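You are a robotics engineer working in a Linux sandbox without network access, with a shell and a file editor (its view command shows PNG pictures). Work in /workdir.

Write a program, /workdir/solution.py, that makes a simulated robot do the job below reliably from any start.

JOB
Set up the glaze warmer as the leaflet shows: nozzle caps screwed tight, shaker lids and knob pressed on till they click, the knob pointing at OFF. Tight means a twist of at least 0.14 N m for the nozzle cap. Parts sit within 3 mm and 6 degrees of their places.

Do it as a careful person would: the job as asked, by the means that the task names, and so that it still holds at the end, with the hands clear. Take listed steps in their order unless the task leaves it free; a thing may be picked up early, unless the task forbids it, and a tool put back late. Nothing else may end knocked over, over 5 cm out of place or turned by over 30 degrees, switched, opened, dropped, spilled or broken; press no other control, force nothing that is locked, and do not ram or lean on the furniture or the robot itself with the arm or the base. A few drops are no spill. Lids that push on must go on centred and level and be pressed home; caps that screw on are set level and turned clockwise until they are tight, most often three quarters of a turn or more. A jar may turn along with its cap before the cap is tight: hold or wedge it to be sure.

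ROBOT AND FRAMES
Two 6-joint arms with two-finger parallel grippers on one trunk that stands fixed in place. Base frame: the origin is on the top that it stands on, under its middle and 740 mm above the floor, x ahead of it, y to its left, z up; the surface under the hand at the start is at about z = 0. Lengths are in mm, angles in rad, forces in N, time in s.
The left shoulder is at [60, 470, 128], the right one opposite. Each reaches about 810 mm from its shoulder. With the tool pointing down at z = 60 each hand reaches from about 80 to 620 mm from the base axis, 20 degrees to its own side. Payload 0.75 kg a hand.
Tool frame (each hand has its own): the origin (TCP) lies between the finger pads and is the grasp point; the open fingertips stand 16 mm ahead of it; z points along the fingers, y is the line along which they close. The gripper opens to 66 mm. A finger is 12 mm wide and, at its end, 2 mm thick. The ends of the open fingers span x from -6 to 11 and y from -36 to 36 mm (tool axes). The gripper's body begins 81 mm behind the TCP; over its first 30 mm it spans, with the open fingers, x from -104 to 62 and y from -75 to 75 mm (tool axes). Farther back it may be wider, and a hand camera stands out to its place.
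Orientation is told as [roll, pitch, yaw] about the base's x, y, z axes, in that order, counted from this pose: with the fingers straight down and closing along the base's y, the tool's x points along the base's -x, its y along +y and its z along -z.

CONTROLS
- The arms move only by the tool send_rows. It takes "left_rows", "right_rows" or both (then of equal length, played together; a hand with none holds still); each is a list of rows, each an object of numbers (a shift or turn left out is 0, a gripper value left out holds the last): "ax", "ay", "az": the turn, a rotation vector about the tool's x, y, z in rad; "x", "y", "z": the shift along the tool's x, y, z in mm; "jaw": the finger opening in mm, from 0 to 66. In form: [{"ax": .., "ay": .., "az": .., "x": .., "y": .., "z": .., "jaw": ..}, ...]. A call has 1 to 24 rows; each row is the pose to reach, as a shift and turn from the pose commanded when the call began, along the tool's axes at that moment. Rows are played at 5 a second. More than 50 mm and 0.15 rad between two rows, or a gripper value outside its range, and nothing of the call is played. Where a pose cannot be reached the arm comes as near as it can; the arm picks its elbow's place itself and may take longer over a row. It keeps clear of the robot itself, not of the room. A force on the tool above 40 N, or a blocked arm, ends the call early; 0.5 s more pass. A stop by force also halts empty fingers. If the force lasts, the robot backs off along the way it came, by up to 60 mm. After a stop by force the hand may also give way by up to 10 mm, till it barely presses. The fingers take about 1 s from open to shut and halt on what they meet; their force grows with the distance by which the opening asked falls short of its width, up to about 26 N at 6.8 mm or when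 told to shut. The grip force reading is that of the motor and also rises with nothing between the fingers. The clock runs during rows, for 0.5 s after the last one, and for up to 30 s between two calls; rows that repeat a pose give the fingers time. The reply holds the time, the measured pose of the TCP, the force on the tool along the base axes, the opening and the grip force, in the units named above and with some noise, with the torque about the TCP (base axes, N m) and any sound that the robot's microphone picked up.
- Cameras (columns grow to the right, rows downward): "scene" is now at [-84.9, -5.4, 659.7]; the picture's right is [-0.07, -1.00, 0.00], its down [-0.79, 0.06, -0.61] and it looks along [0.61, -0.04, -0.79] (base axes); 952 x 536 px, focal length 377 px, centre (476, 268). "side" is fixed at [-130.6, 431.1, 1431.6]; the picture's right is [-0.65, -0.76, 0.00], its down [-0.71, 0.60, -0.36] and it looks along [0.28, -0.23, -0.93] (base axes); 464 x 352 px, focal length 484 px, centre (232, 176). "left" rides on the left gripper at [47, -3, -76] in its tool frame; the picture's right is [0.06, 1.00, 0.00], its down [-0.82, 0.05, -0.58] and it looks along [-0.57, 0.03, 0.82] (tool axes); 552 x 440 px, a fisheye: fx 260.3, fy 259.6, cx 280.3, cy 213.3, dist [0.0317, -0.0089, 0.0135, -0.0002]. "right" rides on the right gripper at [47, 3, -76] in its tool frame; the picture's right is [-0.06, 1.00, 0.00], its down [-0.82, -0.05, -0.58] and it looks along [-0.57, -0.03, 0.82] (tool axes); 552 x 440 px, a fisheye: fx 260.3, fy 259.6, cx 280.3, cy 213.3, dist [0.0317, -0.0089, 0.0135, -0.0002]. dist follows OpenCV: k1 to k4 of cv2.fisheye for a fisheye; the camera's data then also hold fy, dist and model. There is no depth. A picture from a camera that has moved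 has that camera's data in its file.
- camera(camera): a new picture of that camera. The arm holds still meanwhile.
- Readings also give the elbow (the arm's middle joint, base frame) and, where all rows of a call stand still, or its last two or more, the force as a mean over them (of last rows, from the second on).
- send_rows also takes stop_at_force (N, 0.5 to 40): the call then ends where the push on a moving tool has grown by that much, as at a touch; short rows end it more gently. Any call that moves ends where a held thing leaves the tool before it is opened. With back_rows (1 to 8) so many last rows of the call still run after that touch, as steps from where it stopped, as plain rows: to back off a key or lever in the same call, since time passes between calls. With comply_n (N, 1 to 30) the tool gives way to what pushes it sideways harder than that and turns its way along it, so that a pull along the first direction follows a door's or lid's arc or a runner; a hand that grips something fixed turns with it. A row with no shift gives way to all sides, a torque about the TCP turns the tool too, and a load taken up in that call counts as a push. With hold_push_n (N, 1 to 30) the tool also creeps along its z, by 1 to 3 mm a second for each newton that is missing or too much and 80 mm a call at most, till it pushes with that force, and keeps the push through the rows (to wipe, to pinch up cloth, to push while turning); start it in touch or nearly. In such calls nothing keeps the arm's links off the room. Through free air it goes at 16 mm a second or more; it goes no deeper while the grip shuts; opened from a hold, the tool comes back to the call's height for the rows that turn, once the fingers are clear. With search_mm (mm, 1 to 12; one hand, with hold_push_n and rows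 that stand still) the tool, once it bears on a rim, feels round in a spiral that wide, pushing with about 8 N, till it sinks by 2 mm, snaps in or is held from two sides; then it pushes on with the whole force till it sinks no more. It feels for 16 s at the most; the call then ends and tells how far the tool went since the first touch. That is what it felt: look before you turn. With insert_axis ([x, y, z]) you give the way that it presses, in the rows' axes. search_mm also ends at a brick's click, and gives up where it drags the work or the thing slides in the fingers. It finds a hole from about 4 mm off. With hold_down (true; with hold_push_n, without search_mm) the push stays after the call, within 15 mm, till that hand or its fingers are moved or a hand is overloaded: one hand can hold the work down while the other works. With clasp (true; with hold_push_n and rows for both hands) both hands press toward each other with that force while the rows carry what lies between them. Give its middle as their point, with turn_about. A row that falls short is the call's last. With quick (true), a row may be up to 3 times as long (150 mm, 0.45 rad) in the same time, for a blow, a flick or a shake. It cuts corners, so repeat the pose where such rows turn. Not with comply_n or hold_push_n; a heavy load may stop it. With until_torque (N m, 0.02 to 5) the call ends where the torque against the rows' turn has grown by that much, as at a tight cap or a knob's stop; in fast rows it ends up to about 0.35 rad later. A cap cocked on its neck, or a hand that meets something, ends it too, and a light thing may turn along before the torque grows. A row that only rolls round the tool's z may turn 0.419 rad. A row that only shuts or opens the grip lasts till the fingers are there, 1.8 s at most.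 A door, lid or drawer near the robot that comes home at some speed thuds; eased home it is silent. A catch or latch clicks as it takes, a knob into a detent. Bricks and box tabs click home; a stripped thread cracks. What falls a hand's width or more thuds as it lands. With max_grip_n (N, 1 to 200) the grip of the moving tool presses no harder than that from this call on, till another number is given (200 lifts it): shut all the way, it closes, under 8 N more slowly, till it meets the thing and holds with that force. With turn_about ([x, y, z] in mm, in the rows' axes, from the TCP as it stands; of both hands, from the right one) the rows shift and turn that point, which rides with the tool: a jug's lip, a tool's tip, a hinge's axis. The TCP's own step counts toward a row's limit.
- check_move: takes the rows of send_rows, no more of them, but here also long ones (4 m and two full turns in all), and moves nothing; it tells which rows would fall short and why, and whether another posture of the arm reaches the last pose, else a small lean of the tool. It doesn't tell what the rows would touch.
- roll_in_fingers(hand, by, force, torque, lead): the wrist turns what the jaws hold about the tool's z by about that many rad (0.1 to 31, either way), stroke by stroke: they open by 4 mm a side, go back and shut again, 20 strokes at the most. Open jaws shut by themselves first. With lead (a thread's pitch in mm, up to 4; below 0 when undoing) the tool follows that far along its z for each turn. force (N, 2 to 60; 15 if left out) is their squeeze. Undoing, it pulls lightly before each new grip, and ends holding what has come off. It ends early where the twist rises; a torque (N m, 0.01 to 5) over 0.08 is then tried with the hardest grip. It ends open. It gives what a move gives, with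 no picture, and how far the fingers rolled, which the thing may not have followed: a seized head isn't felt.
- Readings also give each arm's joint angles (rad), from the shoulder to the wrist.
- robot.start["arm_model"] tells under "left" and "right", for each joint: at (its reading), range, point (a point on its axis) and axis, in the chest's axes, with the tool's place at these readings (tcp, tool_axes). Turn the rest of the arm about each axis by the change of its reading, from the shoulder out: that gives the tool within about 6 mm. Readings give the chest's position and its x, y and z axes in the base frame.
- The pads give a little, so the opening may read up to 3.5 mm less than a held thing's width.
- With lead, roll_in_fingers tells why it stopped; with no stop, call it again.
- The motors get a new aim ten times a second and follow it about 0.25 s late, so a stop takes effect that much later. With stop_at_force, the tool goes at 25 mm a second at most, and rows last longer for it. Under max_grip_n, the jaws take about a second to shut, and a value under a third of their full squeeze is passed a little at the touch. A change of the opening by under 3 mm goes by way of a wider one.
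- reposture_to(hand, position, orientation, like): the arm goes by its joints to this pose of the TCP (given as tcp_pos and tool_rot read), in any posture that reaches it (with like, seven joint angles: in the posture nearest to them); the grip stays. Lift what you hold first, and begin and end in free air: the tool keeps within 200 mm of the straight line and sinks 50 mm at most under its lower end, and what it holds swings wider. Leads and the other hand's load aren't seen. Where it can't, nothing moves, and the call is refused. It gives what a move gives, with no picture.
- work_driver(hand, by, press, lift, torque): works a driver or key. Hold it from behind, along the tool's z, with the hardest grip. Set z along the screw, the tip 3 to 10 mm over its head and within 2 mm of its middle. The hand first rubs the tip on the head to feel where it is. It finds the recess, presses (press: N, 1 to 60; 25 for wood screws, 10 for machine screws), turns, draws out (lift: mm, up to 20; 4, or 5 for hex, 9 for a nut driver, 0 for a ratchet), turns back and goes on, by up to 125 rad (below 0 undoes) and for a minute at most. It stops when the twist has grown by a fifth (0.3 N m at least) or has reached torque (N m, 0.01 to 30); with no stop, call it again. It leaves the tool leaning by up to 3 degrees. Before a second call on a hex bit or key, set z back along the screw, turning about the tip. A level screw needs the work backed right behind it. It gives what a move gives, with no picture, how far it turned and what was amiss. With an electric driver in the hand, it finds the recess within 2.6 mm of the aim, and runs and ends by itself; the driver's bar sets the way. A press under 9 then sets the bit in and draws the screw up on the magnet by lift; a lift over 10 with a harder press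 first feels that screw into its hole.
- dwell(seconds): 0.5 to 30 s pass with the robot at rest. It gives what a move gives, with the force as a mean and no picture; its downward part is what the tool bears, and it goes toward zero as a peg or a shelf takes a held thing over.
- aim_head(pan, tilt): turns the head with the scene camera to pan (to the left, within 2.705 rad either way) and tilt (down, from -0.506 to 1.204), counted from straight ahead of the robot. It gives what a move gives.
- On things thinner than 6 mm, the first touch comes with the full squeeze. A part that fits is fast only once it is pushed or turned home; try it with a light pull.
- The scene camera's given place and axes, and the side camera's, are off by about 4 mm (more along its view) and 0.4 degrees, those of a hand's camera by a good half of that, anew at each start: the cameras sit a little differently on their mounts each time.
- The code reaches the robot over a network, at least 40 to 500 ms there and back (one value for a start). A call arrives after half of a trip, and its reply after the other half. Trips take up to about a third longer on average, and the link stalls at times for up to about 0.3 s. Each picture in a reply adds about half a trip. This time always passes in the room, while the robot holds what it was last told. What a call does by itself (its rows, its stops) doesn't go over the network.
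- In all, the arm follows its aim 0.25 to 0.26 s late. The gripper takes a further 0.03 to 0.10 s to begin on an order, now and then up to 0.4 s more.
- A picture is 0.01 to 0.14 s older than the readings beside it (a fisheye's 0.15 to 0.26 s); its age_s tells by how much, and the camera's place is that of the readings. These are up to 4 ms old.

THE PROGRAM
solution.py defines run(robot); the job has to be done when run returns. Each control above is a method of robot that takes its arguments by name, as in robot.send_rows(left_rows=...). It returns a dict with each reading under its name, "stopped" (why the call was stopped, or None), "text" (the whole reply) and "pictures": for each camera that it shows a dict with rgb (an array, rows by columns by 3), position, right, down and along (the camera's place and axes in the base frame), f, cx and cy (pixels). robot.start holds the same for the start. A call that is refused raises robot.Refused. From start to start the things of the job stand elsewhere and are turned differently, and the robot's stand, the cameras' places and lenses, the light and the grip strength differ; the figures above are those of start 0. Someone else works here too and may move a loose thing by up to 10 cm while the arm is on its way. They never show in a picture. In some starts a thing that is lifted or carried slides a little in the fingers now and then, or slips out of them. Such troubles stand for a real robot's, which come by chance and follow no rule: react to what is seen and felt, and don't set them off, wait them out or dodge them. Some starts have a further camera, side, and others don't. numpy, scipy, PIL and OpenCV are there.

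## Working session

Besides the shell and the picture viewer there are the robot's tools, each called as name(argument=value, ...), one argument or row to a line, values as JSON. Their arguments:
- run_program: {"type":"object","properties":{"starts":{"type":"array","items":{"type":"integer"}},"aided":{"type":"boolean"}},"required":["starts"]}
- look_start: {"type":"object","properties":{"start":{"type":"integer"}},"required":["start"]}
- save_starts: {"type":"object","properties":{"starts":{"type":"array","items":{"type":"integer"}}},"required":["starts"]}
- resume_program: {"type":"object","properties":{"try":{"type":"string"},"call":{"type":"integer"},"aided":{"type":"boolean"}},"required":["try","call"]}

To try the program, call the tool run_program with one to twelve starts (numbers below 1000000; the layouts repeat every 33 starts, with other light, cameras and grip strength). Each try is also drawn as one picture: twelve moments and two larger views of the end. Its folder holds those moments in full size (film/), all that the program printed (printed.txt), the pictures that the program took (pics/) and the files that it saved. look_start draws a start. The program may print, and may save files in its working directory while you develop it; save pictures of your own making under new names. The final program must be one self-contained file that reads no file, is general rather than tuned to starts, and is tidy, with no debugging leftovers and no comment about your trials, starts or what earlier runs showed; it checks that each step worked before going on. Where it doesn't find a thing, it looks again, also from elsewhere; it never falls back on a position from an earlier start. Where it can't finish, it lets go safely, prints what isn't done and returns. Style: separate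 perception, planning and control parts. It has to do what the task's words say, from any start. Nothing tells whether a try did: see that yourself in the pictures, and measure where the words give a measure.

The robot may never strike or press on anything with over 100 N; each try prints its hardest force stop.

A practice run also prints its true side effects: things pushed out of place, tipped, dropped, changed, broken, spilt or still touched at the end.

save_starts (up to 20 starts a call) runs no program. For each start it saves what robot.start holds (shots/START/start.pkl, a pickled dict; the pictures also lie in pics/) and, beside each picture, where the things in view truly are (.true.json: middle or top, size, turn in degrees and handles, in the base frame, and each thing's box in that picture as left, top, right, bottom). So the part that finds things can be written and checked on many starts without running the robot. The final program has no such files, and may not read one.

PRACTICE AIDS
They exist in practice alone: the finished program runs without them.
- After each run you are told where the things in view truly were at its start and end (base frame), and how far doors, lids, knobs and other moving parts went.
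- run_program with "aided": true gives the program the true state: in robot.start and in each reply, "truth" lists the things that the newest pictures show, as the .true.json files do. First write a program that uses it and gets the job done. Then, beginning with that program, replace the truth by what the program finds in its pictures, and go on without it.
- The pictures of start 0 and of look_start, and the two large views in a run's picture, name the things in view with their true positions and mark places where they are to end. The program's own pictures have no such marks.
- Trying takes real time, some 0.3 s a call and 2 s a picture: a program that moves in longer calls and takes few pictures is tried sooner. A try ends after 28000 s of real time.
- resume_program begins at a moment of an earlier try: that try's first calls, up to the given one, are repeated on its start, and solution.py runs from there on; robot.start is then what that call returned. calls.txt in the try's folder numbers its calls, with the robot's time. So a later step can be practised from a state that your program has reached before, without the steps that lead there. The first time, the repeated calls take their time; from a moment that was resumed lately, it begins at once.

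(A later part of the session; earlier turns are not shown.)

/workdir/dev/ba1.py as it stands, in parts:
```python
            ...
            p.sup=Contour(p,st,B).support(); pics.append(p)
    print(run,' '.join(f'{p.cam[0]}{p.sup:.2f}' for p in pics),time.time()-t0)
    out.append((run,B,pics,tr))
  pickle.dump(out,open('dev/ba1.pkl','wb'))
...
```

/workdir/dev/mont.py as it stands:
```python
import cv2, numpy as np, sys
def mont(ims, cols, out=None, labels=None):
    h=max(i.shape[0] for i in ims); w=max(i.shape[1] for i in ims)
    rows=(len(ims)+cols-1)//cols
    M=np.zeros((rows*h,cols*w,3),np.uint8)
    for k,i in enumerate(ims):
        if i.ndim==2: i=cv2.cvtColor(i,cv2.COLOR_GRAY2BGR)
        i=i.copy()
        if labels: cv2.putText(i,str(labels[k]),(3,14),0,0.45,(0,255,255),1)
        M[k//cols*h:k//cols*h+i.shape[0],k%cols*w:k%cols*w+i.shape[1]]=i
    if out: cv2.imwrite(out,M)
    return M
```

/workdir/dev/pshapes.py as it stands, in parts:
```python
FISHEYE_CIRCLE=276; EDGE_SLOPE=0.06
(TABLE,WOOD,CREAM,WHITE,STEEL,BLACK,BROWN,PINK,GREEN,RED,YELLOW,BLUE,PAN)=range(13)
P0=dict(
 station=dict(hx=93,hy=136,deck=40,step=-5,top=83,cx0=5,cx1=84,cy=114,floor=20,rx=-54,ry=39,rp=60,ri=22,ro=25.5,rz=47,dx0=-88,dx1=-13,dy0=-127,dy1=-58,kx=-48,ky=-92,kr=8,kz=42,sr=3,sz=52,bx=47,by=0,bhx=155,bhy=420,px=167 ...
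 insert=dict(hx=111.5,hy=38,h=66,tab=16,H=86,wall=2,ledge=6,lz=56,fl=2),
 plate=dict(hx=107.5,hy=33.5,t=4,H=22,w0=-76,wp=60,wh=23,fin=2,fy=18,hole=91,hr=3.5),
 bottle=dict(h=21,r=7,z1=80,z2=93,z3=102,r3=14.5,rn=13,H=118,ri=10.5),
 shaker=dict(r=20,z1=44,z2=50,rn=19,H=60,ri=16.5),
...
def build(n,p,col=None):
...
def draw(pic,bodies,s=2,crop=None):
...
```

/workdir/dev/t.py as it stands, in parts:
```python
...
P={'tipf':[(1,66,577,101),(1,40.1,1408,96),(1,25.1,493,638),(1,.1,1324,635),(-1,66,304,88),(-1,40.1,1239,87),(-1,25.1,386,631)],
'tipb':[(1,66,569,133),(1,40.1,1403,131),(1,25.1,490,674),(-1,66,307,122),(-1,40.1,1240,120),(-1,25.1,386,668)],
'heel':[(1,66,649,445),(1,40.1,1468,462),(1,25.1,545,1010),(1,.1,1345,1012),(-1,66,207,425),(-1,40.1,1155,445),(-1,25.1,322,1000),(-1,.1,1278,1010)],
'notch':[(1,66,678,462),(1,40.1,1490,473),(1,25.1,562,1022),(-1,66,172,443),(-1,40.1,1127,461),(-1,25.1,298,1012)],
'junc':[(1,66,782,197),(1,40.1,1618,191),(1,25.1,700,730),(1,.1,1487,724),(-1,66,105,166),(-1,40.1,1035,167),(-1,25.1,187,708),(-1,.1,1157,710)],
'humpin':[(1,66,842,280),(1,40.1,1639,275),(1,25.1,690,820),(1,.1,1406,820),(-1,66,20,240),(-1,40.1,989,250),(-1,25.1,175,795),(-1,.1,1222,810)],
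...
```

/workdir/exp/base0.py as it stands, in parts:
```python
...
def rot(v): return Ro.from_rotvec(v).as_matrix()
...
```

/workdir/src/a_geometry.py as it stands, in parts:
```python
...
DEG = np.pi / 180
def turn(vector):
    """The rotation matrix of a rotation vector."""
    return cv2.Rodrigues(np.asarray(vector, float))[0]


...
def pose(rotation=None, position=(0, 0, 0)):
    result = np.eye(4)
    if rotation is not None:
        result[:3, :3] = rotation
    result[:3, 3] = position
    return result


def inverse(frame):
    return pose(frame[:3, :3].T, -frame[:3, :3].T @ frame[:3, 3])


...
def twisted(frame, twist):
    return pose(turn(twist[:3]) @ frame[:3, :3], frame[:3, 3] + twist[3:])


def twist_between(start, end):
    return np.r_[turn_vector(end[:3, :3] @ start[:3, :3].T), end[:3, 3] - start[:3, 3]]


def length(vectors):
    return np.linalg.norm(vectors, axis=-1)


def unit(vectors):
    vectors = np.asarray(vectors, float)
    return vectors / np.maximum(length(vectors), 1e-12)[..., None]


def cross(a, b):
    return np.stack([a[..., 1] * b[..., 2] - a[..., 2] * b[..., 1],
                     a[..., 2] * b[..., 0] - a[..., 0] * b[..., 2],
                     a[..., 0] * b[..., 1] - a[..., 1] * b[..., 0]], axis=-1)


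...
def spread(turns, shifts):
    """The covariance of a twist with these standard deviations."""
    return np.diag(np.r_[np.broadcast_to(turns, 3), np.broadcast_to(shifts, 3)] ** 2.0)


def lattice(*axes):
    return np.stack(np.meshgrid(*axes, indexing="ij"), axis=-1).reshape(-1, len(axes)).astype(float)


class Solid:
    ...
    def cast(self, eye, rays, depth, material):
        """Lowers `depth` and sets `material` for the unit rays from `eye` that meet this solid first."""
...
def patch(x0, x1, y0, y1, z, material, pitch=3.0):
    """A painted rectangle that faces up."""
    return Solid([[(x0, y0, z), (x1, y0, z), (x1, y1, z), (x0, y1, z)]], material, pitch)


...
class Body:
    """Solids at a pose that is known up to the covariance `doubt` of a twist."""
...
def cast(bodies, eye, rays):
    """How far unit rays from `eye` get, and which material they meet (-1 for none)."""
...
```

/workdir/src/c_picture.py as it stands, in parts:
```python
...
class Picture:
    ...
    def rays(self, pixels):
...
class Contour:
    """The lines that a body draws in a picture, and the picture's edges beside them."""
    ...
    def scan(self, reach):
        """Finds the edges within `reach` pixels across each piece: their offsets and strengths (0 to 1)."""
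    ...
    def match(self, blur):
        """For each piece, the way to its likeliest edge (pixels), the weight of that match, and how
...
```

View /workdir/v/a.png

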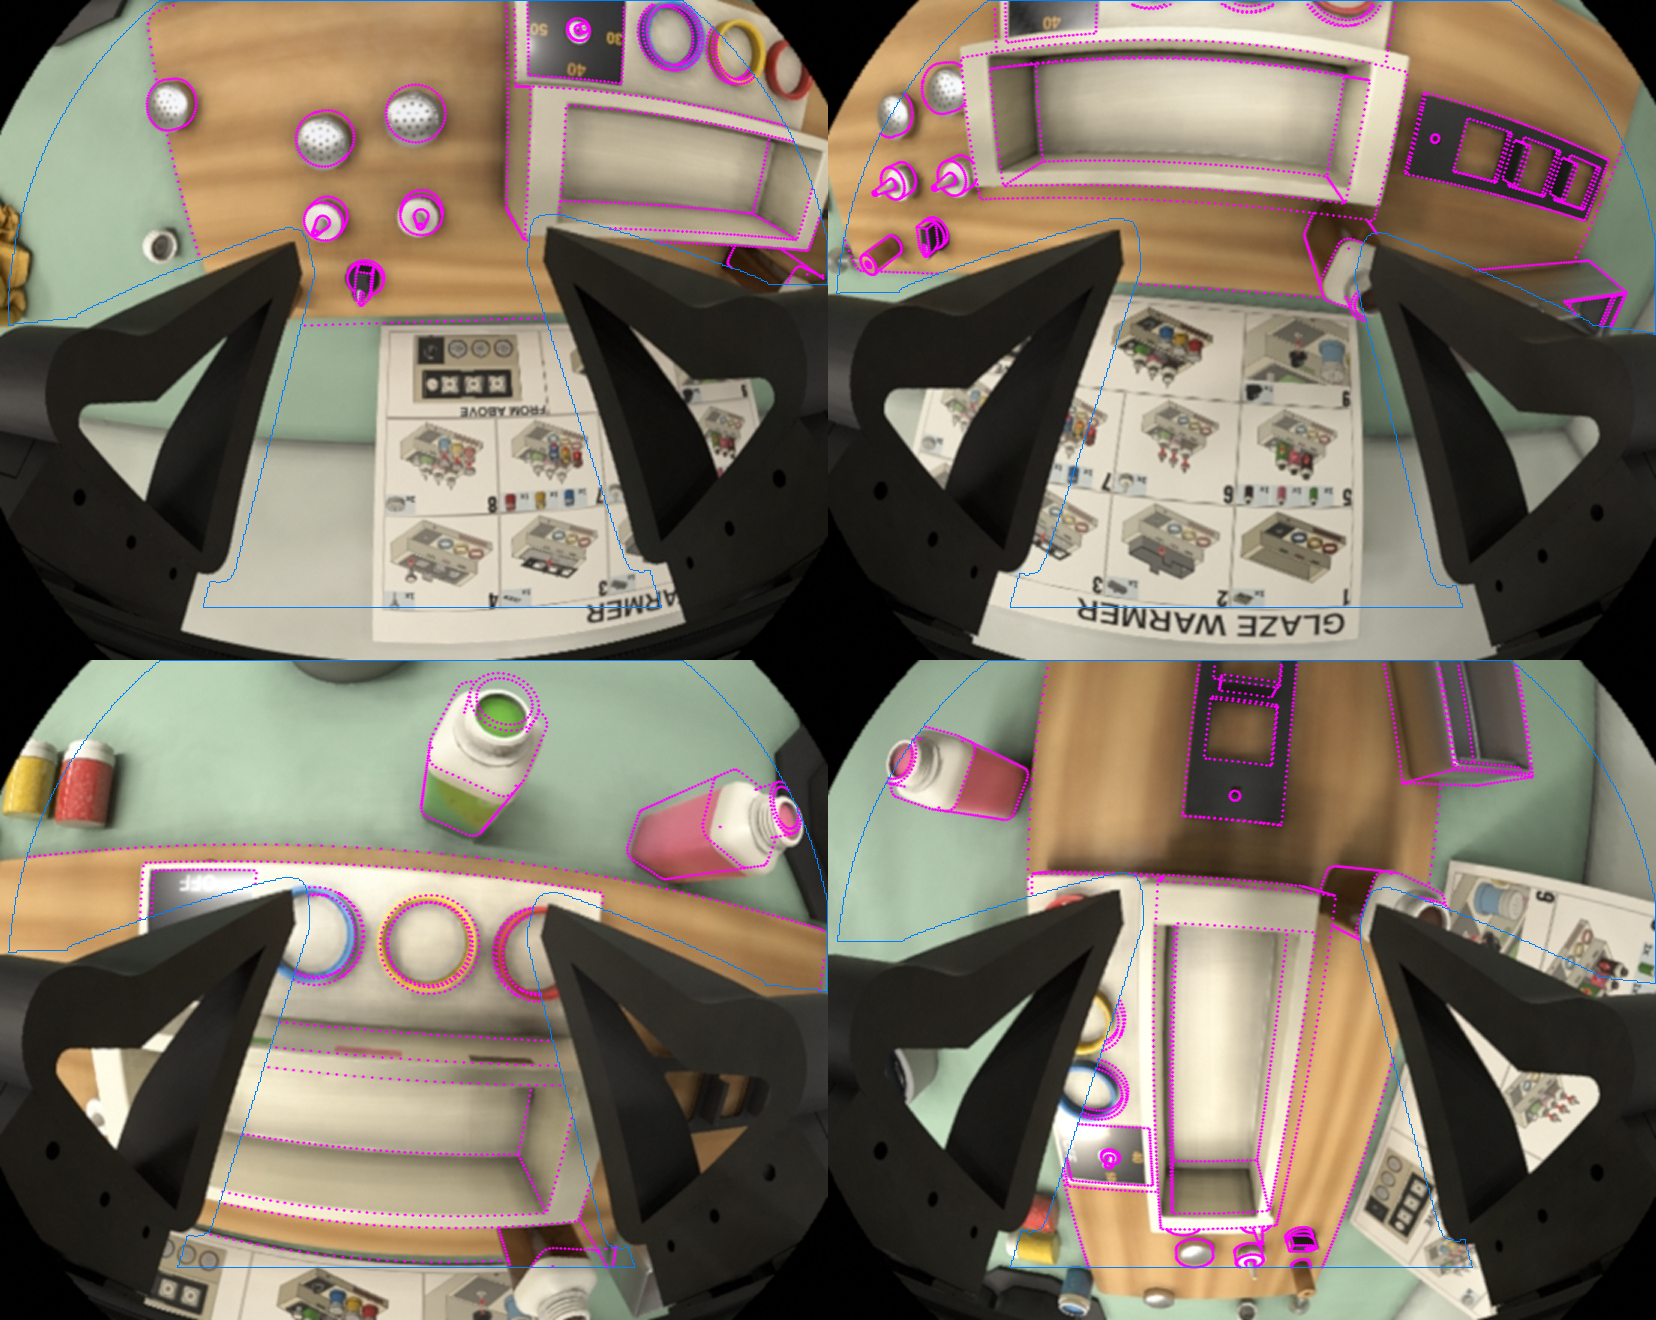

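```bash
cd /workdir; cat > dev/ba2.py <<'E'
exec(open('/workdir/dev/ba1.py').read().split("if __name__")[0])
from scipy.spatial import cKDTree
import copy
def ba(out,P,blurs,fixed=(),intr=True):
  Pi=copy.deepcopy(P)
  idx={}; n=0
  for k in P:
    idx[k]=np.arange(n,n+len(P[k])); n+=len(P[k])
  for run,B,pics,tr in out:
    for o in B+pics:
        idx[id(o)]=np.arange(n,n+6); n+=6
        if not hasattr(o,'given'): o.given=o.pose
    for h in('scene','left','right'): idx[run,h]=np.arange(n,n+3); n+=3
    for p in pics:
        if not hasattr(p,'f0'): p.f0=p.focal.copy(); p.m0=p.middle.copy()
  for blur in blurs:
    D={}
    for k in P:
        def feat(p):
            S=build(k,p,0); t=unit(np.vstack([s.spans for s in S])); return np.c_[np.vstack([s.points for s in S]),3*abs(t),1.*np.vstack([s.sides.sum(1) for s in S])]
        f=feat(P[k]); d=[]
        for a in P[k]:
            for eps in (.05,-.05):
                g=feat({**P[k],a:P[k][a]+eps})
                if len(g)==len(f): break
            dd=(g[cKDTree(g).query(f)[1],:3]-f[:,:3])/eps; dd[length(dd)>4]=0; d.append(dd)
        D[k]=cKDTree(f[:,:3]),np.stack(d,1)
    H=np.zeros((n,n)); g=np.zeros(n); cache={}; tot=np.zeros(3)
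    def prior(i,info,e): H[np.ix_(i,i)]+=info; g[i]-=info@e
    for k in P: prior(idx[k],np.diag([1e5 if (k,a) in fixed else 1/4 for a in P[k]]),np.array([P[k][a]-Pi[k][a] for a in P[k]]))
    for run,B,pics,tr in out:
        for b in B:
            if (b.kind,b.col) not in cache: cache[b.kind,b.col]=build(b.kind,P[b.kind],b.col)
            b.solids=cache[b.kind,b.col]
            C=spread([1e-5,1e-5,1e-5],[5,5,.01]) if b.kind=='station' else spread([1e-4,1e-4,.4*DEG],[.2,.2,.02])
            if b.kind=='knob': C=spread([1e-4,1e-4,.4*DEG],[1,1,.02])
            prior(idx[id(b)],np.linalg.inv(getattr(b,'C',C)),twist_between(b.given,b.pose))
        for h in('scene','left','right'):
            p=[p for p in pics if p.cam==h]
            prior(idx[run,h],np.diag([1e4,.1,.1] if intr else [1e12,1e6,1e6]),np.r_[p[0].focal[0]/p[0].f0[0]-1,p[0].middle-p[0].m0] if p else np.zeros(3))
        for p in pics:
            prior(idx[id(p)],np.linalg.inv(spread(.4*DEG,4) if p.cam=='scene' else spread(3*DEG,8)),twist_between(p.given,p.pose)); p.n=0
            for b in B:
                c=Contour(p,b,B,700 if b.kind=='station' else 200)
                if len(c)<4: continue
                c.scan(np.ceil(2.5*blur+1)); pts,gaps,w,rates=c.match(blur)
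                tot+=[w.sum(),len(w),(w*gaps**2).sum()]; p.n+=w.sum()
                tree,d=D[b.kind]; dl=d[tree.query(c.points)[1]]
                J=np.c_[cross(pts-b.pose[:3,3],rates),rates,-cross(pts-p.eye,rates),-rates,np.einsum('nkj,nj->nk',dl,rates@b.pose[:3,:3]),((c.pixels-p.middle)*c.normals).sum(1),c.normals]
                i=np.r_[idx[id(b)],idx[id(p)],idx[b.kind],idx[run,p.cam]]; w=w*np.minimum(c.extent/8,1)/(.3+.25*blur)**2
                H[np.ix_(i,i)]+=J.T@(J*w[:,None]); g[i]+=J.T@(gaps*w)
    s=np.linalg.solve(H,g)*1.4
    for k in P:
        for a,v in zip(P[k],s[idx[k]]): P[k][a]=round(float(P[k][a]+np.clip(v,-1.5,1.5)),2)
    for run,B,pics,tr in out:
        for o in B+pics: o.pose=twisted(o.pose,s[idx[id(o)]])
        for p in pics: e=s[idx[run,p.cam]]; p.focal=p.focal*(1+e[0]); p.middle=p.middle+e[1:]
    print(blur,'match %.3f rms %.3f'%(tot[0]/tot[1],np.sqrt(tot[2]/tot[0])),flush=True)
  for k in P: print(k,' '.join(f'{a}={v:.1f}' for a,v in P[k].items()))
  for run,B,pics,tr in out:
    print(run[5:],B[0].pose[:2,3]-B[0].given[:2,3],*[np.r_[100*(p.focal[0]/p.f0[0]-1),p.middle-p.m0] for h in('scene','left','right') for p in [p for p in pics if p.cam==h][:1]])
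if __name__=='__main__':
  out=pickle.load(open('dev/ba1.pkl','rb')); P=copy.deepcopy(P0)
  P['station'].update(ri=21,ro=24,rz=48)
  ba(out,P,(2.5,2.5,2,2,2,2,1.5,1.5,1.5,1.2,1.2,1,1,1,1,.8,.8,.8))
  pickle.dump((out,P),open('dev/ba2.pkl','wb'))
  run,B,pics,tr=out[0]
  mont([draw(pics[i],B,1.5) for i in (9,20)],2,'v/a.png')
E
time python3 dev/ba2.py
```

```text
2.5 match 0.845 rms 1.438
2.5 match 0.876 rms 1.083
2 match 0.865 rms 0.930
2 match 0.872 rms 0.799
2 match 0.873 rms 0.776
2 match 0.874 rms 0.793
1.5 match 0.857 rms 0.689
1.5 match 0.861 rms 0.623
1.5 match 0.860 rms 0.610
1.2 match 0.842 rms 0.570
1.2 match 0.841 rms 0.563
1 match 0.827 rms 0.526
1 match 0.830 rms 0.523
1 match 0.829 rms 0.516
1 match 0.827 rms 0.520
0.8 match 0.806 rms 0.485
0.8 match 0.802 rms 0.505
0.8 match 0.808 rms 0.483
station hx=89.8 hy=134.5 deck=42.3 step=-5.7 top=90.0 cx0=3.7 cx1=80.2 cy=112.5 floor=33.9 rx=-53.0 ry=38.2 rp=60.1 ri=20.8 ro=24.5 rz=52.2 dx0=-85.7 dx1=-10.5 dy0=-126.5 dy1=-57.4 kx=-44.2 ky=-92.0 kr=8.1 kz=44.5 sr=2.4 sz=55.1 bx=49.9 by=-0.1 bhx=154.5 bhy=419.4 px=169.7 py=-329.9 pr=11.8 pz=57.6
insert hx=109.8 hy=35.7 h=66.0 tab=16.0 H=86.0 wall=-1.9 ledge=2.1 lz=61.2 fl=1.3
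plate hx=107.8 hy=33.2 t=1.3 H=19.5 w0=-74.9 wp=60.0 wh=21.7 fin=2.4 fy=17.7 hole=88.7 hr=2.8
bottle h=20.5 r=9.3 z1=81.4 z2=93.3 z3=100.2 r3=18.1 rn=9.0 H=116.4 ri=9.0
shaker r=19.6 z1=43.1 z2=43.3 rn=15.1 H=58.9 ri=15.3
cap r=16.1 h=15.4 rt=15.3 rn=5.5 r2=2.3 H=41.7 ri=16.5
lid r=21.3 h=12.0 r2=21.4 h2=12.4 H=16.0
thermo rs=2.5 z1=42.0 r1=7.0 z2=65.0 r2=16.5 H=77.0
knob r=15.8 h=2.4 w=5.9 x0=-14.8 x1=7.9 x2=17.8 H=19.8 l0=1.6 l1=16.4 lw=1.9
003_start0 [-8.02 -0.  ] [-0.41 -0.25 -2.01] [-0.26 -2.84 -0.7 ] [-0.24  1.93 -0.7 ]
004_start1 [-8.06 -0.11] [-0.95  0.19  0.63] [-0.2  -1.88 -0.23] [0.26 1.67 1.9 ]
004_start12 [-7.96 -0.08] [-0.49  0.65 -0.2 ] [ 0.46 -2.62 -0.32] [0.62 2.46 2.72]
004_start13 [-7.99 -0.29] [-0.12  0.08 -1.19] [-0.13  0.12 -1.23] [-0.28 -0.98 -1.06]
004_start19 [-8.12 -0.14] [-0.45  1.08 -1.09] [ 0.06 -1.94 -0.1 ] [0.22 1.88 1.82]
004_start22 [-8.06 -0.13] [-0.64 -0.54 -0.13] [-0.31 -1.71  0.43] [0.56 1.09 0.59]
004_start28 [-8.24 -0.1 ] [-0.96  1.76 -0.15] [-0.29 -1.57 -0.21] [0.38 2.44 0.97]
004_start31 [-8.07 -0.06] [-0.9  -0.45 -0.19] [-0.24 -1.07 -1.06] [0.28 1.76 0.55]
004_start33 [-8.17 -0.27] [-0.48  0.4  -0.41] [-0.09  0.2  -0.58] [-0.39  0.07 -1.34]
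004_start6 [-8.07 -0.07] [-0.54 -0.3  -1.26] [-0.28 -1.66  0.02] [ 0.13  0.89 -0.  ]
004_start7 [-7.96 -0.4 ] [-0.59  1.34 -0.72] [-0.11 -1.45  0.36] [-0.36 -0.66 -1.82]
real	3m21.040s
user	5m13.567s
sys	0m3.681s
```

View /workdir/v/a.png

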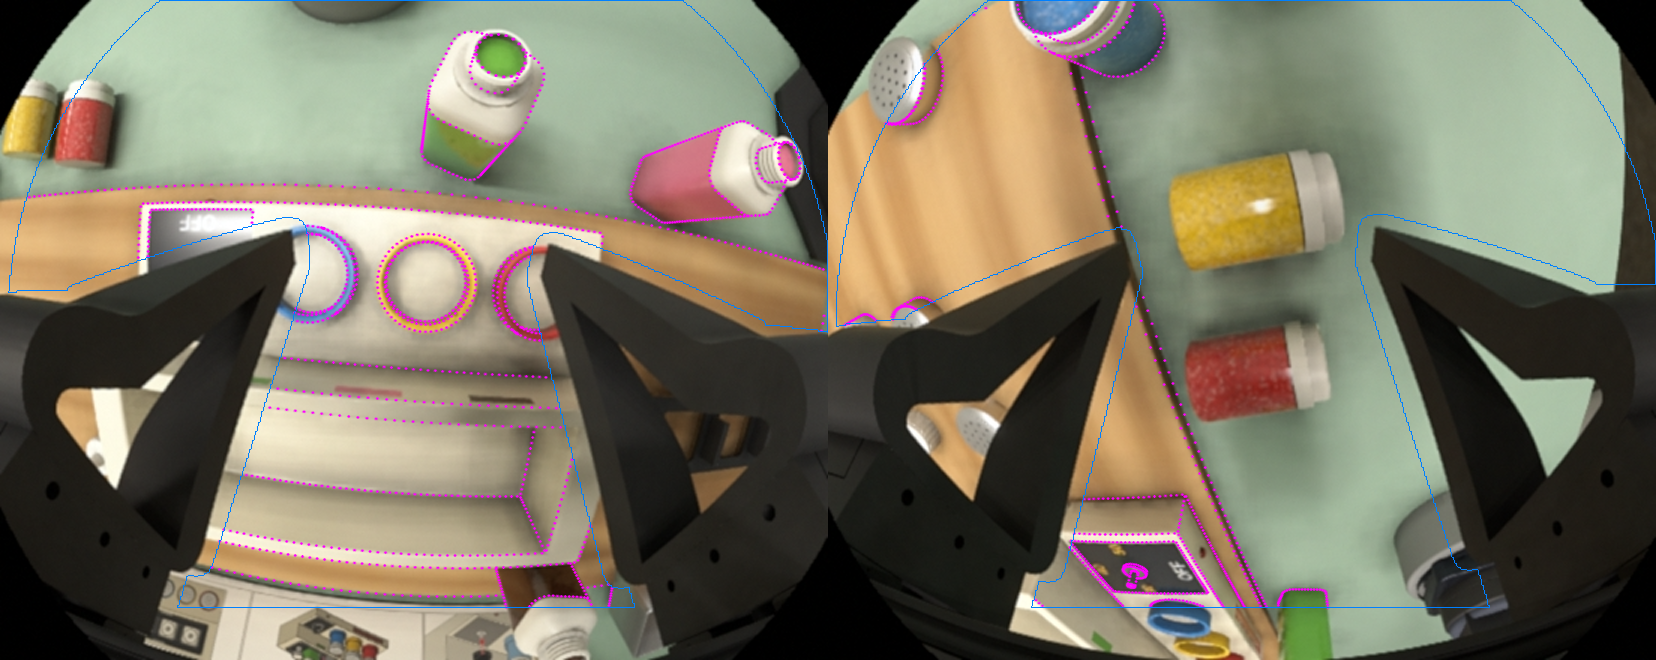

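```bash
cd /workdir; cat > dev/t.py <<'E'
exec(open('/workdir/dev/ba1.py').read().split("if __name__")[0])
np.set_printoptions(precision=1)
out,P=pickle.load(open('dev/ba2.pkl','rb'))
for run,B,pics,tr in out:
    if run[-3:] in('t33','rt7'):
      for h in ('left','right') if run[-1]=='3' else ('left',):
        for p in pics:
            if p.cam==h:
                T=p.pose@inverse(p.given)@p.tool; e=twist_between(p.tool,T)
                a=p.q[0]*(1 if h=='right' else -1); Rw=turn(Z*a)
                print(run[-3:],h[0],p.i,p.tool[:3,3].round(),p.q,'rot(rad,tan,z)',e[:3]@Rw/DEG,'pos',e[3:]@Rw)
for run,B,pics,tr in out:
    s=run[5:]
    for h in ('left','right'):
        E=[]
        for p in pics:
            if p.cam==h and p.i<12:
                T=p.pose@inverse(p.given)@p.tool; e=twist_between(p.tool,T); Rw=turn(Z*p.q[0]*(1 if h=='right' else -1)); E.append(np.r_[e[:3]@Rw/DEG,e[3:]@Rw])
        s+=f' {h[0]} {np.mean(E,0)} +-{np.std(E,0)}'
    print(s)
E
python3 dev/t.py
```

```text
t33 l 0 [339. 103. 245.] [0.9 0.4 1.  0.  1.8 0.9] rot(rad,tan,z) [-0.3  0.2  1.8] pos [-2.7  1.6 -0.5]
t33 l 4 [201. 306. 233.] [ 0.8 -0.3  1.9  0.1  1.8  0.2] rot(rad,tan,z) [0.6 0.4 1.9] pos [-0.9  1.2 -1.8]
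t33 l 7 [420. 332. 221.] [0.4 0.3 1.2 0.  1.9 0.1] rot(rad,tan,z) [0.3 0.2 1.7] pos [-0.1  3.1 -0.9]
t33 l 10 [429. 162. 185.] [0.7 0.6 0.8 0.  1.9 0.1] rot(rad,tan,z) [-0.1  0.4  1.7] pos [ 0.2  3.1 -1.2]
t33 l 64 [230.  43. 175.] [ 1.2  0.3  1.3 -0.   1.5  0.4] rot(rad,tan,z) [-0.2  0.1  2.1] pos [-1.5  2.  -1.3]
t33 l 66 [237.  43. 175.] [ 1.2  0.4  1.3 -0.   1.5  0.4] rot(rad,tan,z) [-0.2  0.1  2.1] pos [-1.5  2.1 -1.3]
t33 l 68 [232.  41. 174.] [ 1.2  0.4  1.3 -0.   1.5  0.4] rot(rad,tan,z) [-0.2  0.1  2.1] pos [-1.7  2.  -1.1]
t33 l 70 [229.  47. 161.] [ 1.2  0.4  1.3 -0.   1.5  0.4] rot(rad,tan,z) [-0.2  0.1  2.1] pos [-1.6  2.  -1.3]
t33 l 72 [231.  42. 170.] [ 1.2  0.4  1.3 -0.   1.5  0.4] rot(rad,tan,z) [-0.2  0.1  2. ] pos [-1.5  1.8 -1.3]
t33 l 74 [231.  40. 154.] [ 1.2  0.4  1.3 -0.   1.4  0.4] rot(rad,tan,z) [-0.2  0.1  2. ] pos [-1.3  2.1 -1.2]
t33 l 76 [230.  43. 168.] [ 1.2  0.4  1.3 -0.   1.5  0.4] rot(rad,tan,z) [-0.2  0.1  2.1] pos [-1.5  2.1 -1.3]
t33 l 78 [230.  42. 170.] [ 1.2  0.4  1.3 -0.   1.5  1.2] rot(rad,tan,z) [-0.5  0.2  2. ] pos [-2.7  1.2 -0.9]
t33 l 80 [268.  42. 174.] [ 1.1  0.4  1.2 -0.   1.6 -0.5] rot(rad,tan,z) [-0.1 -0.1  2. ] pos [ 0.   1.8 -0.7]
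t33 l 82 [338.  40. 175.] [ 1.   0.6  0.9 -0.   1.7 -1.6] rot(rad,tan,z) [ 2.  -2.   2.2] pos [-10.7 -12.2  -4.3]
t33 l 84 [201.  58. 165.] [ 1.4 -0.   1.9 -0.5  0.8  0.8] rot(rad,tan,z) [-1.2 -0.6  2. ] pos [-1.4  3.3 -1.2]
t33 l 86 [238.  61. 174.] [ 1.4  0.5  1.1 -0.5  1.8  0.5] rot(rad,tan,z) [ 0.4 -0.8  2. ] pos [-2.5  2.3 -0.2]
t33 l 88 [241.  60. 161.] [ 0.9  0.3  1.6  0.6  1.3 -0. ] rot(rad,tan,z) [-0.4  1.2  1.5] pos [ 0.1  1.6 -1.5]
t33 r 0 [ 317. -159.  289.] [0.9 0.2 1.1 0.  1.8 0.9] rot(rad,tan,z) [-0.4  0.2  1.2] pos [-0.2  2.7 -2. ]
t33 r 5 [ 202. -303.  234.] [ 0.8 -0.3  1.9  0.1  1.8  0.2] rot(rad,tan,z) [-0.   0.6  1.3] pos [ 1.1  1.9 -0.7]
t33 r 8 [ 418. -330.  220.] [0.4 0.3 1.2 0.  1.9 0.1] rot(rad,tan,z) [0.1 0.3 1.3] pos [-0.7  1.9 -1.2]
t33 r 11 [ 428. -164.  183.] [0.7 0.6 0.8 0.  1.9 0.1] rot(rad,tan,z) [-0.1  0.5  1.3] pos [-0.7  2.  -1.3]
t33 r 91 [231. -42. 172.] [ 1.2  0.4  1.3 -0.   1.5  0.4] rot(rad,tan,z) [-0.2  0.3  1.3] pos [ 0.2  1.5 -1.9]
t33 r 93 [236. -41. 172.] [ 1.2  0.4  1.3 -0.   1.5  0.4] rot(rad,tan,z) [-0.2  0.4  1.3] pos [ 0.3  1.4 -1.9]
t33 r 95 [232. -40. 172.] [ 1.2  0.4  1.3 -0.   1.5  0.4] rot(rad,tan,z) [-0.2  0.4  1.3] pos [ 0.2  1.1 -2. ]
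t33 r 97 [231. -34. 172.] [ 1.2  0.4  1.2 -0.   1.5  0.4] rot(rad,tan,z) [-0.3  0.3  1.3] pos [ 0.4  1.2 -1.8]
t33 r 99 [230. -38. 165.] [ 1.2  0.4  1.3 -0.   1.5  0.4] rot(rad,tan,z) [-0.2  0.4  1.3] pos [ 0.1  1.2 -1.9]
t33 r 101 [230. -37. 146.] [ 1.2  0.4  1.3 -0.   1.4  0.4] rot(rad,tan,z) [-0.2  0.4  1.4] pos [-0.   1.2 -1.8]
t33 r 103 [229. -40. 160.] [ 1.2  0.4  1.3 -0.   1.5  0.4] rot(rad,tan,z) [-0.2  0.4  1.4] pos [ 0.2  1.2 -1.9]
t33 r 105 [229. -40. 162.] [ 1.2  0.4  1.3 -0.   1.5  1.2] rot(rad,tan,z) [-0.1  0.3  1.4] pos [ 0.9  0.  -2.1]
t33 r 107 [268. -40. 173.] [ 1.1  0.4  1.2 -0.   1.6 -0.5] rot(rad,tan,z) [-0.4  0.3  1.4] pos [-1.2  1.8 -1.5]
t33 r 109 [337. -40. 173.] [ 1.   0.6  0.9 -0.   1.7 -1.6] rot(rad,tan,z) [-4.9 -1.5  0.8] pos [-11.5  17.9  -0.6]
t33 r 111 [200. -56. 165.] [ 1.4 -0.   1.9 -0.5  0.8  0.8] rot(rad,tan,z) [-0.8  0.7  1.1] pos [ 1.6  0.7 -1.5]
t33 r 113 [237. -60. 172.] [ 1.4  0.5  1.1 -0.5  1.8  0.5] rot(rad,tan,z) [0.2 0.9 0.8] pos [ 0.   0.6 -2. ]
t33 r 115 [240. -58. 162.] [ 0.9  0.3  1.6  0.6  1.3 -0. ] rot(rad,tan,z) [-0.2 -0.5  1.5] pos [-0.8  1.8 -1.5]
rt7 l 0 [294. 198. 311.] [0.9 0.  1.2 0.  1.9 0.9] rot(rad,tan,z) [1.4 1.9 0.8] pos [-2.1  8.9 -1.2]
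rt7 l 4 [201. 352. 237.] [ 0.7 -0.4  2.   0.   1.9  0.1] rot(rad,tan,z) [1.9 2.  0.7] pos [ 0.5  9.3 -0.5]
rt7 l 7 [418. 380. 222.] [ 0.3  0.2  1.3 -0.   1.9 -0.1] rot(rad,tan,z) [1.6 2.2 0.3] pos [1.7 3.2 1.3]
rt7 l 10 [428. 212. 184.] [0.6 0.5 1.1 0.  1.8 0. ] rot(rad,tan,z) [4.5 3.1 0.6] pos [ 1.9 -3.5  5.8]
rt7 l 64 [231.  92. 171.] [ 1.1  0.2  1.5 -0.   1.4  0.4] rot(rad,tan,z) [1.3 1.9 0.3] pos [-3.9 11.8 -2.3]
rt7 l 66 [236.  90. 172.] [ 1.1  0.2  1.5 -0.   1.4  0.3] rot(rad,tan,z) [1.3 2.  0.3] pos [-3.8 11.4 -2.1]
rt7 l 68 [232.  89. 170.] [ 1.1  0.2  1.5 -0.   1.4  0.3] rot(rad,tan,z) [1.3 1.9 0.3] pos [-3.4 12.2 -1.8]
rt7 l 70 [230.  95. 161.] [ 1.1  0.2  1.5 -0.   1.4  0.3] rot(rad,tan,z) [1.3 2.  0.3] pos [-3.6 11.4 -2. ]
rt7 l 72 [230.  90. 166.] [ 1.2  0.2  1.5 -0.   1.4  0.4] rot(rad,tan,z) [1.3 2.  0.3] pos [-4.2 11.9 -2.3]
rt7 l 74 [231.  88. 152.] [ 1.2  0.2  1.6 -0.   1.4  0.4] rot(rad,tan,z) [1.3 2.  0.2] pos [-4.  11.7 -1.8]
rt7 l 76 [231.  90. 167.] [ 1.2  0.2  1.5 -0.   1.4  0.4] rot(rad,tan,z) [1.3 1.9 0.3] pos [-3.8 11.7 -3. ]
rt7 l 78 [231.  90. 167.] [ 1.1  0.2  1.5 -0.   1.4  1.1] rot(rad,tan,z) [1.5 1.9 0.1] pos [-5.4 11.2 -2. ]
rt7 l 80 [270.  91. 172.] [ 1.1  0.3  1.4 -0.   1.5 -0.5] rot(rad,tan,z) [1.4 2.  0.5] pos [-1.7  9.4 -1.8]
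rt7 l 82 [339.  90. 172.] [ 0.9  0.4  1.2 -0.   1.5 -1.7] rot(rad,tan,z) [4.2 1.4 1. ] pos [-6.1 -5.7  0.8]
rt7 l 84 [201. 110. 163.] [ 1.4 -0.2  2.1 -0.5  0.8  0.8] rot(rad,tan,z) [1.2 1.5 0.5] pos [-5.  13.2 -4.3]
rt7 l 86 [239. 111. 172.] [ 1.4  0.3  1.4 -0.5  1.7  0.6] rot(rad,tan,z) [1.9 0.9 0.7] pos [-4.7 10.9  3.3]
rt7 l 88 [241. 108. 164.] [ 0.8  0.1  1.7  0.6  1.3 -0.1] rot(rad,tan,z) [ 1.1  2.2 -1.1] pos [-2.5  8.5 -5.9]
003_start0 l [-0.1 -1.7  1.3 -1.7 -1.3 -1.3] +-[1.3 0.6 0.3 4.5 6.  1. ] r [-0.7  0.1  1.2  0.7  1.1  0.2] +-[0. 0. 0. 0. 0. 0.]
004_start1 l [ 1.1  0.6 -1.2  2.1  0.4 -0.7] +-[0.2 0.1 0.2 0.3 1.3 0.5] r [ 1.1 -0.6  1.2  0.8  0.6  3.6] +-[0.2 0.1 0.1 0.6 0.6 0.7]
004_start12 l [-0.9  1.   0.9 -4.4 -3.3  5.9] +-[0.5 0.7 0.3 3.4 3.  0.3] r [-3.7  1.7 -1.6  3.1 -6.5  0.4] +-[0.4 0.1 0.4 1.  4.2 0.8]
004_start13 l [ 2.2 -0.6  2.2 -7.9 -0.7  2.4] +-[0.9 1.4 0.4 5.7 4.7 4.6] r [ 3.4  1.  -1.   1.5  1.7  2.7] +-[0.2 0.2 0.4 1.1 2.5 0.7]
004_start19 l [ 4.3 -1.2  0.9  5.5 -3.6 -1.7] +-[0.1 0.1 0.5 1.  2.2 0.9] r [ 5.4  0.1  0.2 -0.8  1.5 -0.1] +-[0.2 0.2 0.3 1.1 3.2 0.9]
004_start22 l [ 2.2  1.5 -3.2 -0.6  1.6  0.4] +-[0.5 0.2 0.2 1.1 1.9 1.4] r [-1.6 -1.7 -0.3  3.6  4.4  2.9] +-[0.1 0.1 0.1 0.8 0.7 1.3]
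004_start28 l [-3.9 -2.2  0.7  0.9 -7.9 -1.3] +-[0.1 0.3 0.2 1.2 2.3 1.4] r [ 0.8 -1.  -0.3 -0.1  5.3  4.1] +-[0.2 0.1 0.1 0.4 1.1 0.4]
004_start31 l [ 1.2 -0.1 -0.4 -0.9 -0.3  3.7] +-[0.1 0.1 0.2 0.8 1.2 0.4] r [ 1.1 -0.3  1.5 -1.4  1.6  0.2] +-[0.4 0.2 0.1 0.1 1.  0.2]
004_start33 l [ 0.1  0.3  1.8 -0.9  2.2 -1.1] +-[0.3 0.1 0.1 1.1 0.9 0.5] r [-0.1  0.4  1.3 -0.1  2.1 -1.3] +-[0.2 0.2 0.  0.8 0.3 0.4]
004_start6 l [ 2.5 -2.1 -4.3  1.3 -3.3  0.3] +-[0.7 0.1 0.2 1.8 1.9 0.8] r [ 1.7  3.3 -0.1 -6.1 -5.6  1.7] +-[0.2 0.1 0.2 2.  1.  1.6]
004_start7 l [2.4 2.3 0.6 0.5 4.5 1.3] +-[1.3 0.5 0.2 1.6 5.2 2.7] r [-1.5  0.3 -1.7  2.  -0.8 -2.3] +-[0.3 0.2 0.1 0.9 1.  0.5]
```

```bash
cd /workdir
cat > dev/t.py <<'E'
exec(open('/workdir/dev/ba1.py').read().split("if __name__")[0])
out,P=pickle.load(open('dev/ba2.pkl','rb'))
names='TABLE,WOOD,CREAM,WHITE,STEEL,BLACK,BROWN,PINK,GREEN,RED,YELLOW,BLUE,PAN'.split(',')
D=[]
for run,B,pics,tr in out:
    for b in B:
        if b.kind in('insert','bottle','shaker','cap'): b.solids=build(b.kind,P0[b.kind],b.col)
    tb=Body([patch(-200,215,-520,520,0,TABLE,500)],B[0].pose); s=run[5:]
    for p in pics:
        if p.i>12 and run[5:8]!='003' and p.i%8: continue
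        H,W=p.valid.shape; u=lattice(np.arange(0,H,2),np.arange(0,W,2))[:,::-1]
        m=cast(B+[tb],p.eye,p.rays(u))[1].reshape(H//2,W//2).astype('i2'); m[~p.valid[::2,::2]]=-1
        ok=(cv2.erode(m,np.ones((3,3)))==cv2.dilate(m,np.ones((3,3))))&(m>=0)
        L=np.log(p.rgb[::2,::2]+1.); f=np.dstack([L.mean(2),L[...,0]-L[...,1],L[...,1]-L[...,2]])
        if run[-2:] in('t1','19','22','t6') and p.cam!='right': s+=f'\n  {p.cam[0]} '+' '.join(str(np.median(f[ok&(m==k)],0)) for k in(0,1,2) if (ok&(m==k)).sum()>50)
        if (ok&(m==0)).sum()>200 and (ok&(m==1)).sum()>200:
            ref=(np.median(L[ok&(m==0)],0)+np.median(L[ok&(m==1)],0))/2
            D.append((p.rgb[::2,::2][ok],m[ok],ref))
    if '\n' in s: print(s)
ref0=np.mean([d[2] for d in D],0); print(np.exp(ref0))
C=np.vstack([d[0]*np.exp(ref0-d[2]) for d in D]); M=np.concatenate([d[1] for d in D])
L=np.log(C+20); F=np.c_[L.mean(1),L[:,0]-L[:,1],L[:,1]-L[:,2]]
im=np.full((700,1400,3),255,'u1'); rng=np.random.default_rng(0)
cols=[(150,200,120),(60,140,220),(160,200,200),(255,0,255),(130,130,130),(0,0,0),(20,40,100),(200,150,255),(0,200,0),(0,0,255),(0,220,240),(255,80,0),(200,200,0)]
for k in range(13):
    x=F[M==k]; x=x[rng.integers(len(x),size=1500)]
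    for l,a,b in x:
        cv2.circle(im,(int(300+a*380),int(470-b*380)),1,cols[k],-1); cv2.circle(im,(int(1000+a*380),int(700-(l-3.2)*280)),1,cols[k],-1)
    cv2.putText(im,names[k],(5,15+15*k),0,.5,cols[k])
cv2.imwrite('v/a.png',im)
E
python3 dev/t.py
```

```text
004_start1
  l [ 4.72 -0.15  0.16] [4.73 0.25 0.39] [5.26 0.04 0.11]
  s [ 4.97 -0.06  0.17] [4.78 0.32 0.46] [5.   0.12 0.19]
  l [ 4.88 -0.13  0.13] [4.81 0.24 0.38] [5.17 0.05 0.14]
  l [ 4.77 -0.15  0.16] [4.75 0.23 0.35] [5.18 0.05 0.12]
  l [ 5.18 -0.11  0.13] [4.62 0.25 0.39] [5.36 0.04 0.09]
004_start19
  l [ 4.79 -0.16  0.16] [4.82 0.24 0.41] [5.24 0.03 0.12]
  s [ 5.03 -0.14  0.13] [4.83 0.23 0.41] [5.05 0.04 0.15]
  l [ 4.98 -0.13  0.12] [4.81 0.23 0.38] [5.15 0.05 0.16]
  l [ 4.89 -0.16  0.15] [4.84 0.21 0.34] [5.33 0.03 0.11]
  l [4.7  0.23 0.39] [5.43 0.02 0.09]
004_start22
  l [ 4.83 -0.12  0.16] [4.79 0.26 0.41] [5.2  0.06 0.13]
  s [ 5.1  -0.13  0.12] [4.98 0.23 0.39] [5.15 0.05 0.14]
  l [ 4.93 -0.11  0.14] [4.91 0.24 0.37] [5.2  0.07 0.16]
  l [ 5.05 -0.12  0.16] [5.02 0.23 0.33] [5.33 0.07 0.13]
  l [4.83 0.24 0.35] [5.42 0.04 0.1 ]
004_start6
  l [ 4.76 -0.14  0.14] [4.75 0.24 0.4 ] [5.04 0.04 0.13]
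  s [ 5.06 -0.18  0.1 ] [4.86 0.19 0.38] [5.08 0.   0.13]
  l [ 4.86 -0.14  0.13] [4.79 0.22 0.38] [5.17 0.04 0.16]
  l [ 4.89 -0.16  0.15] [4.81 0.21 0.33] [5.18 0.05 0.13]
  l [4.89 0.22 0.37] [5.49 0.02 0.09]
[161.1  152.41 116.95]
```

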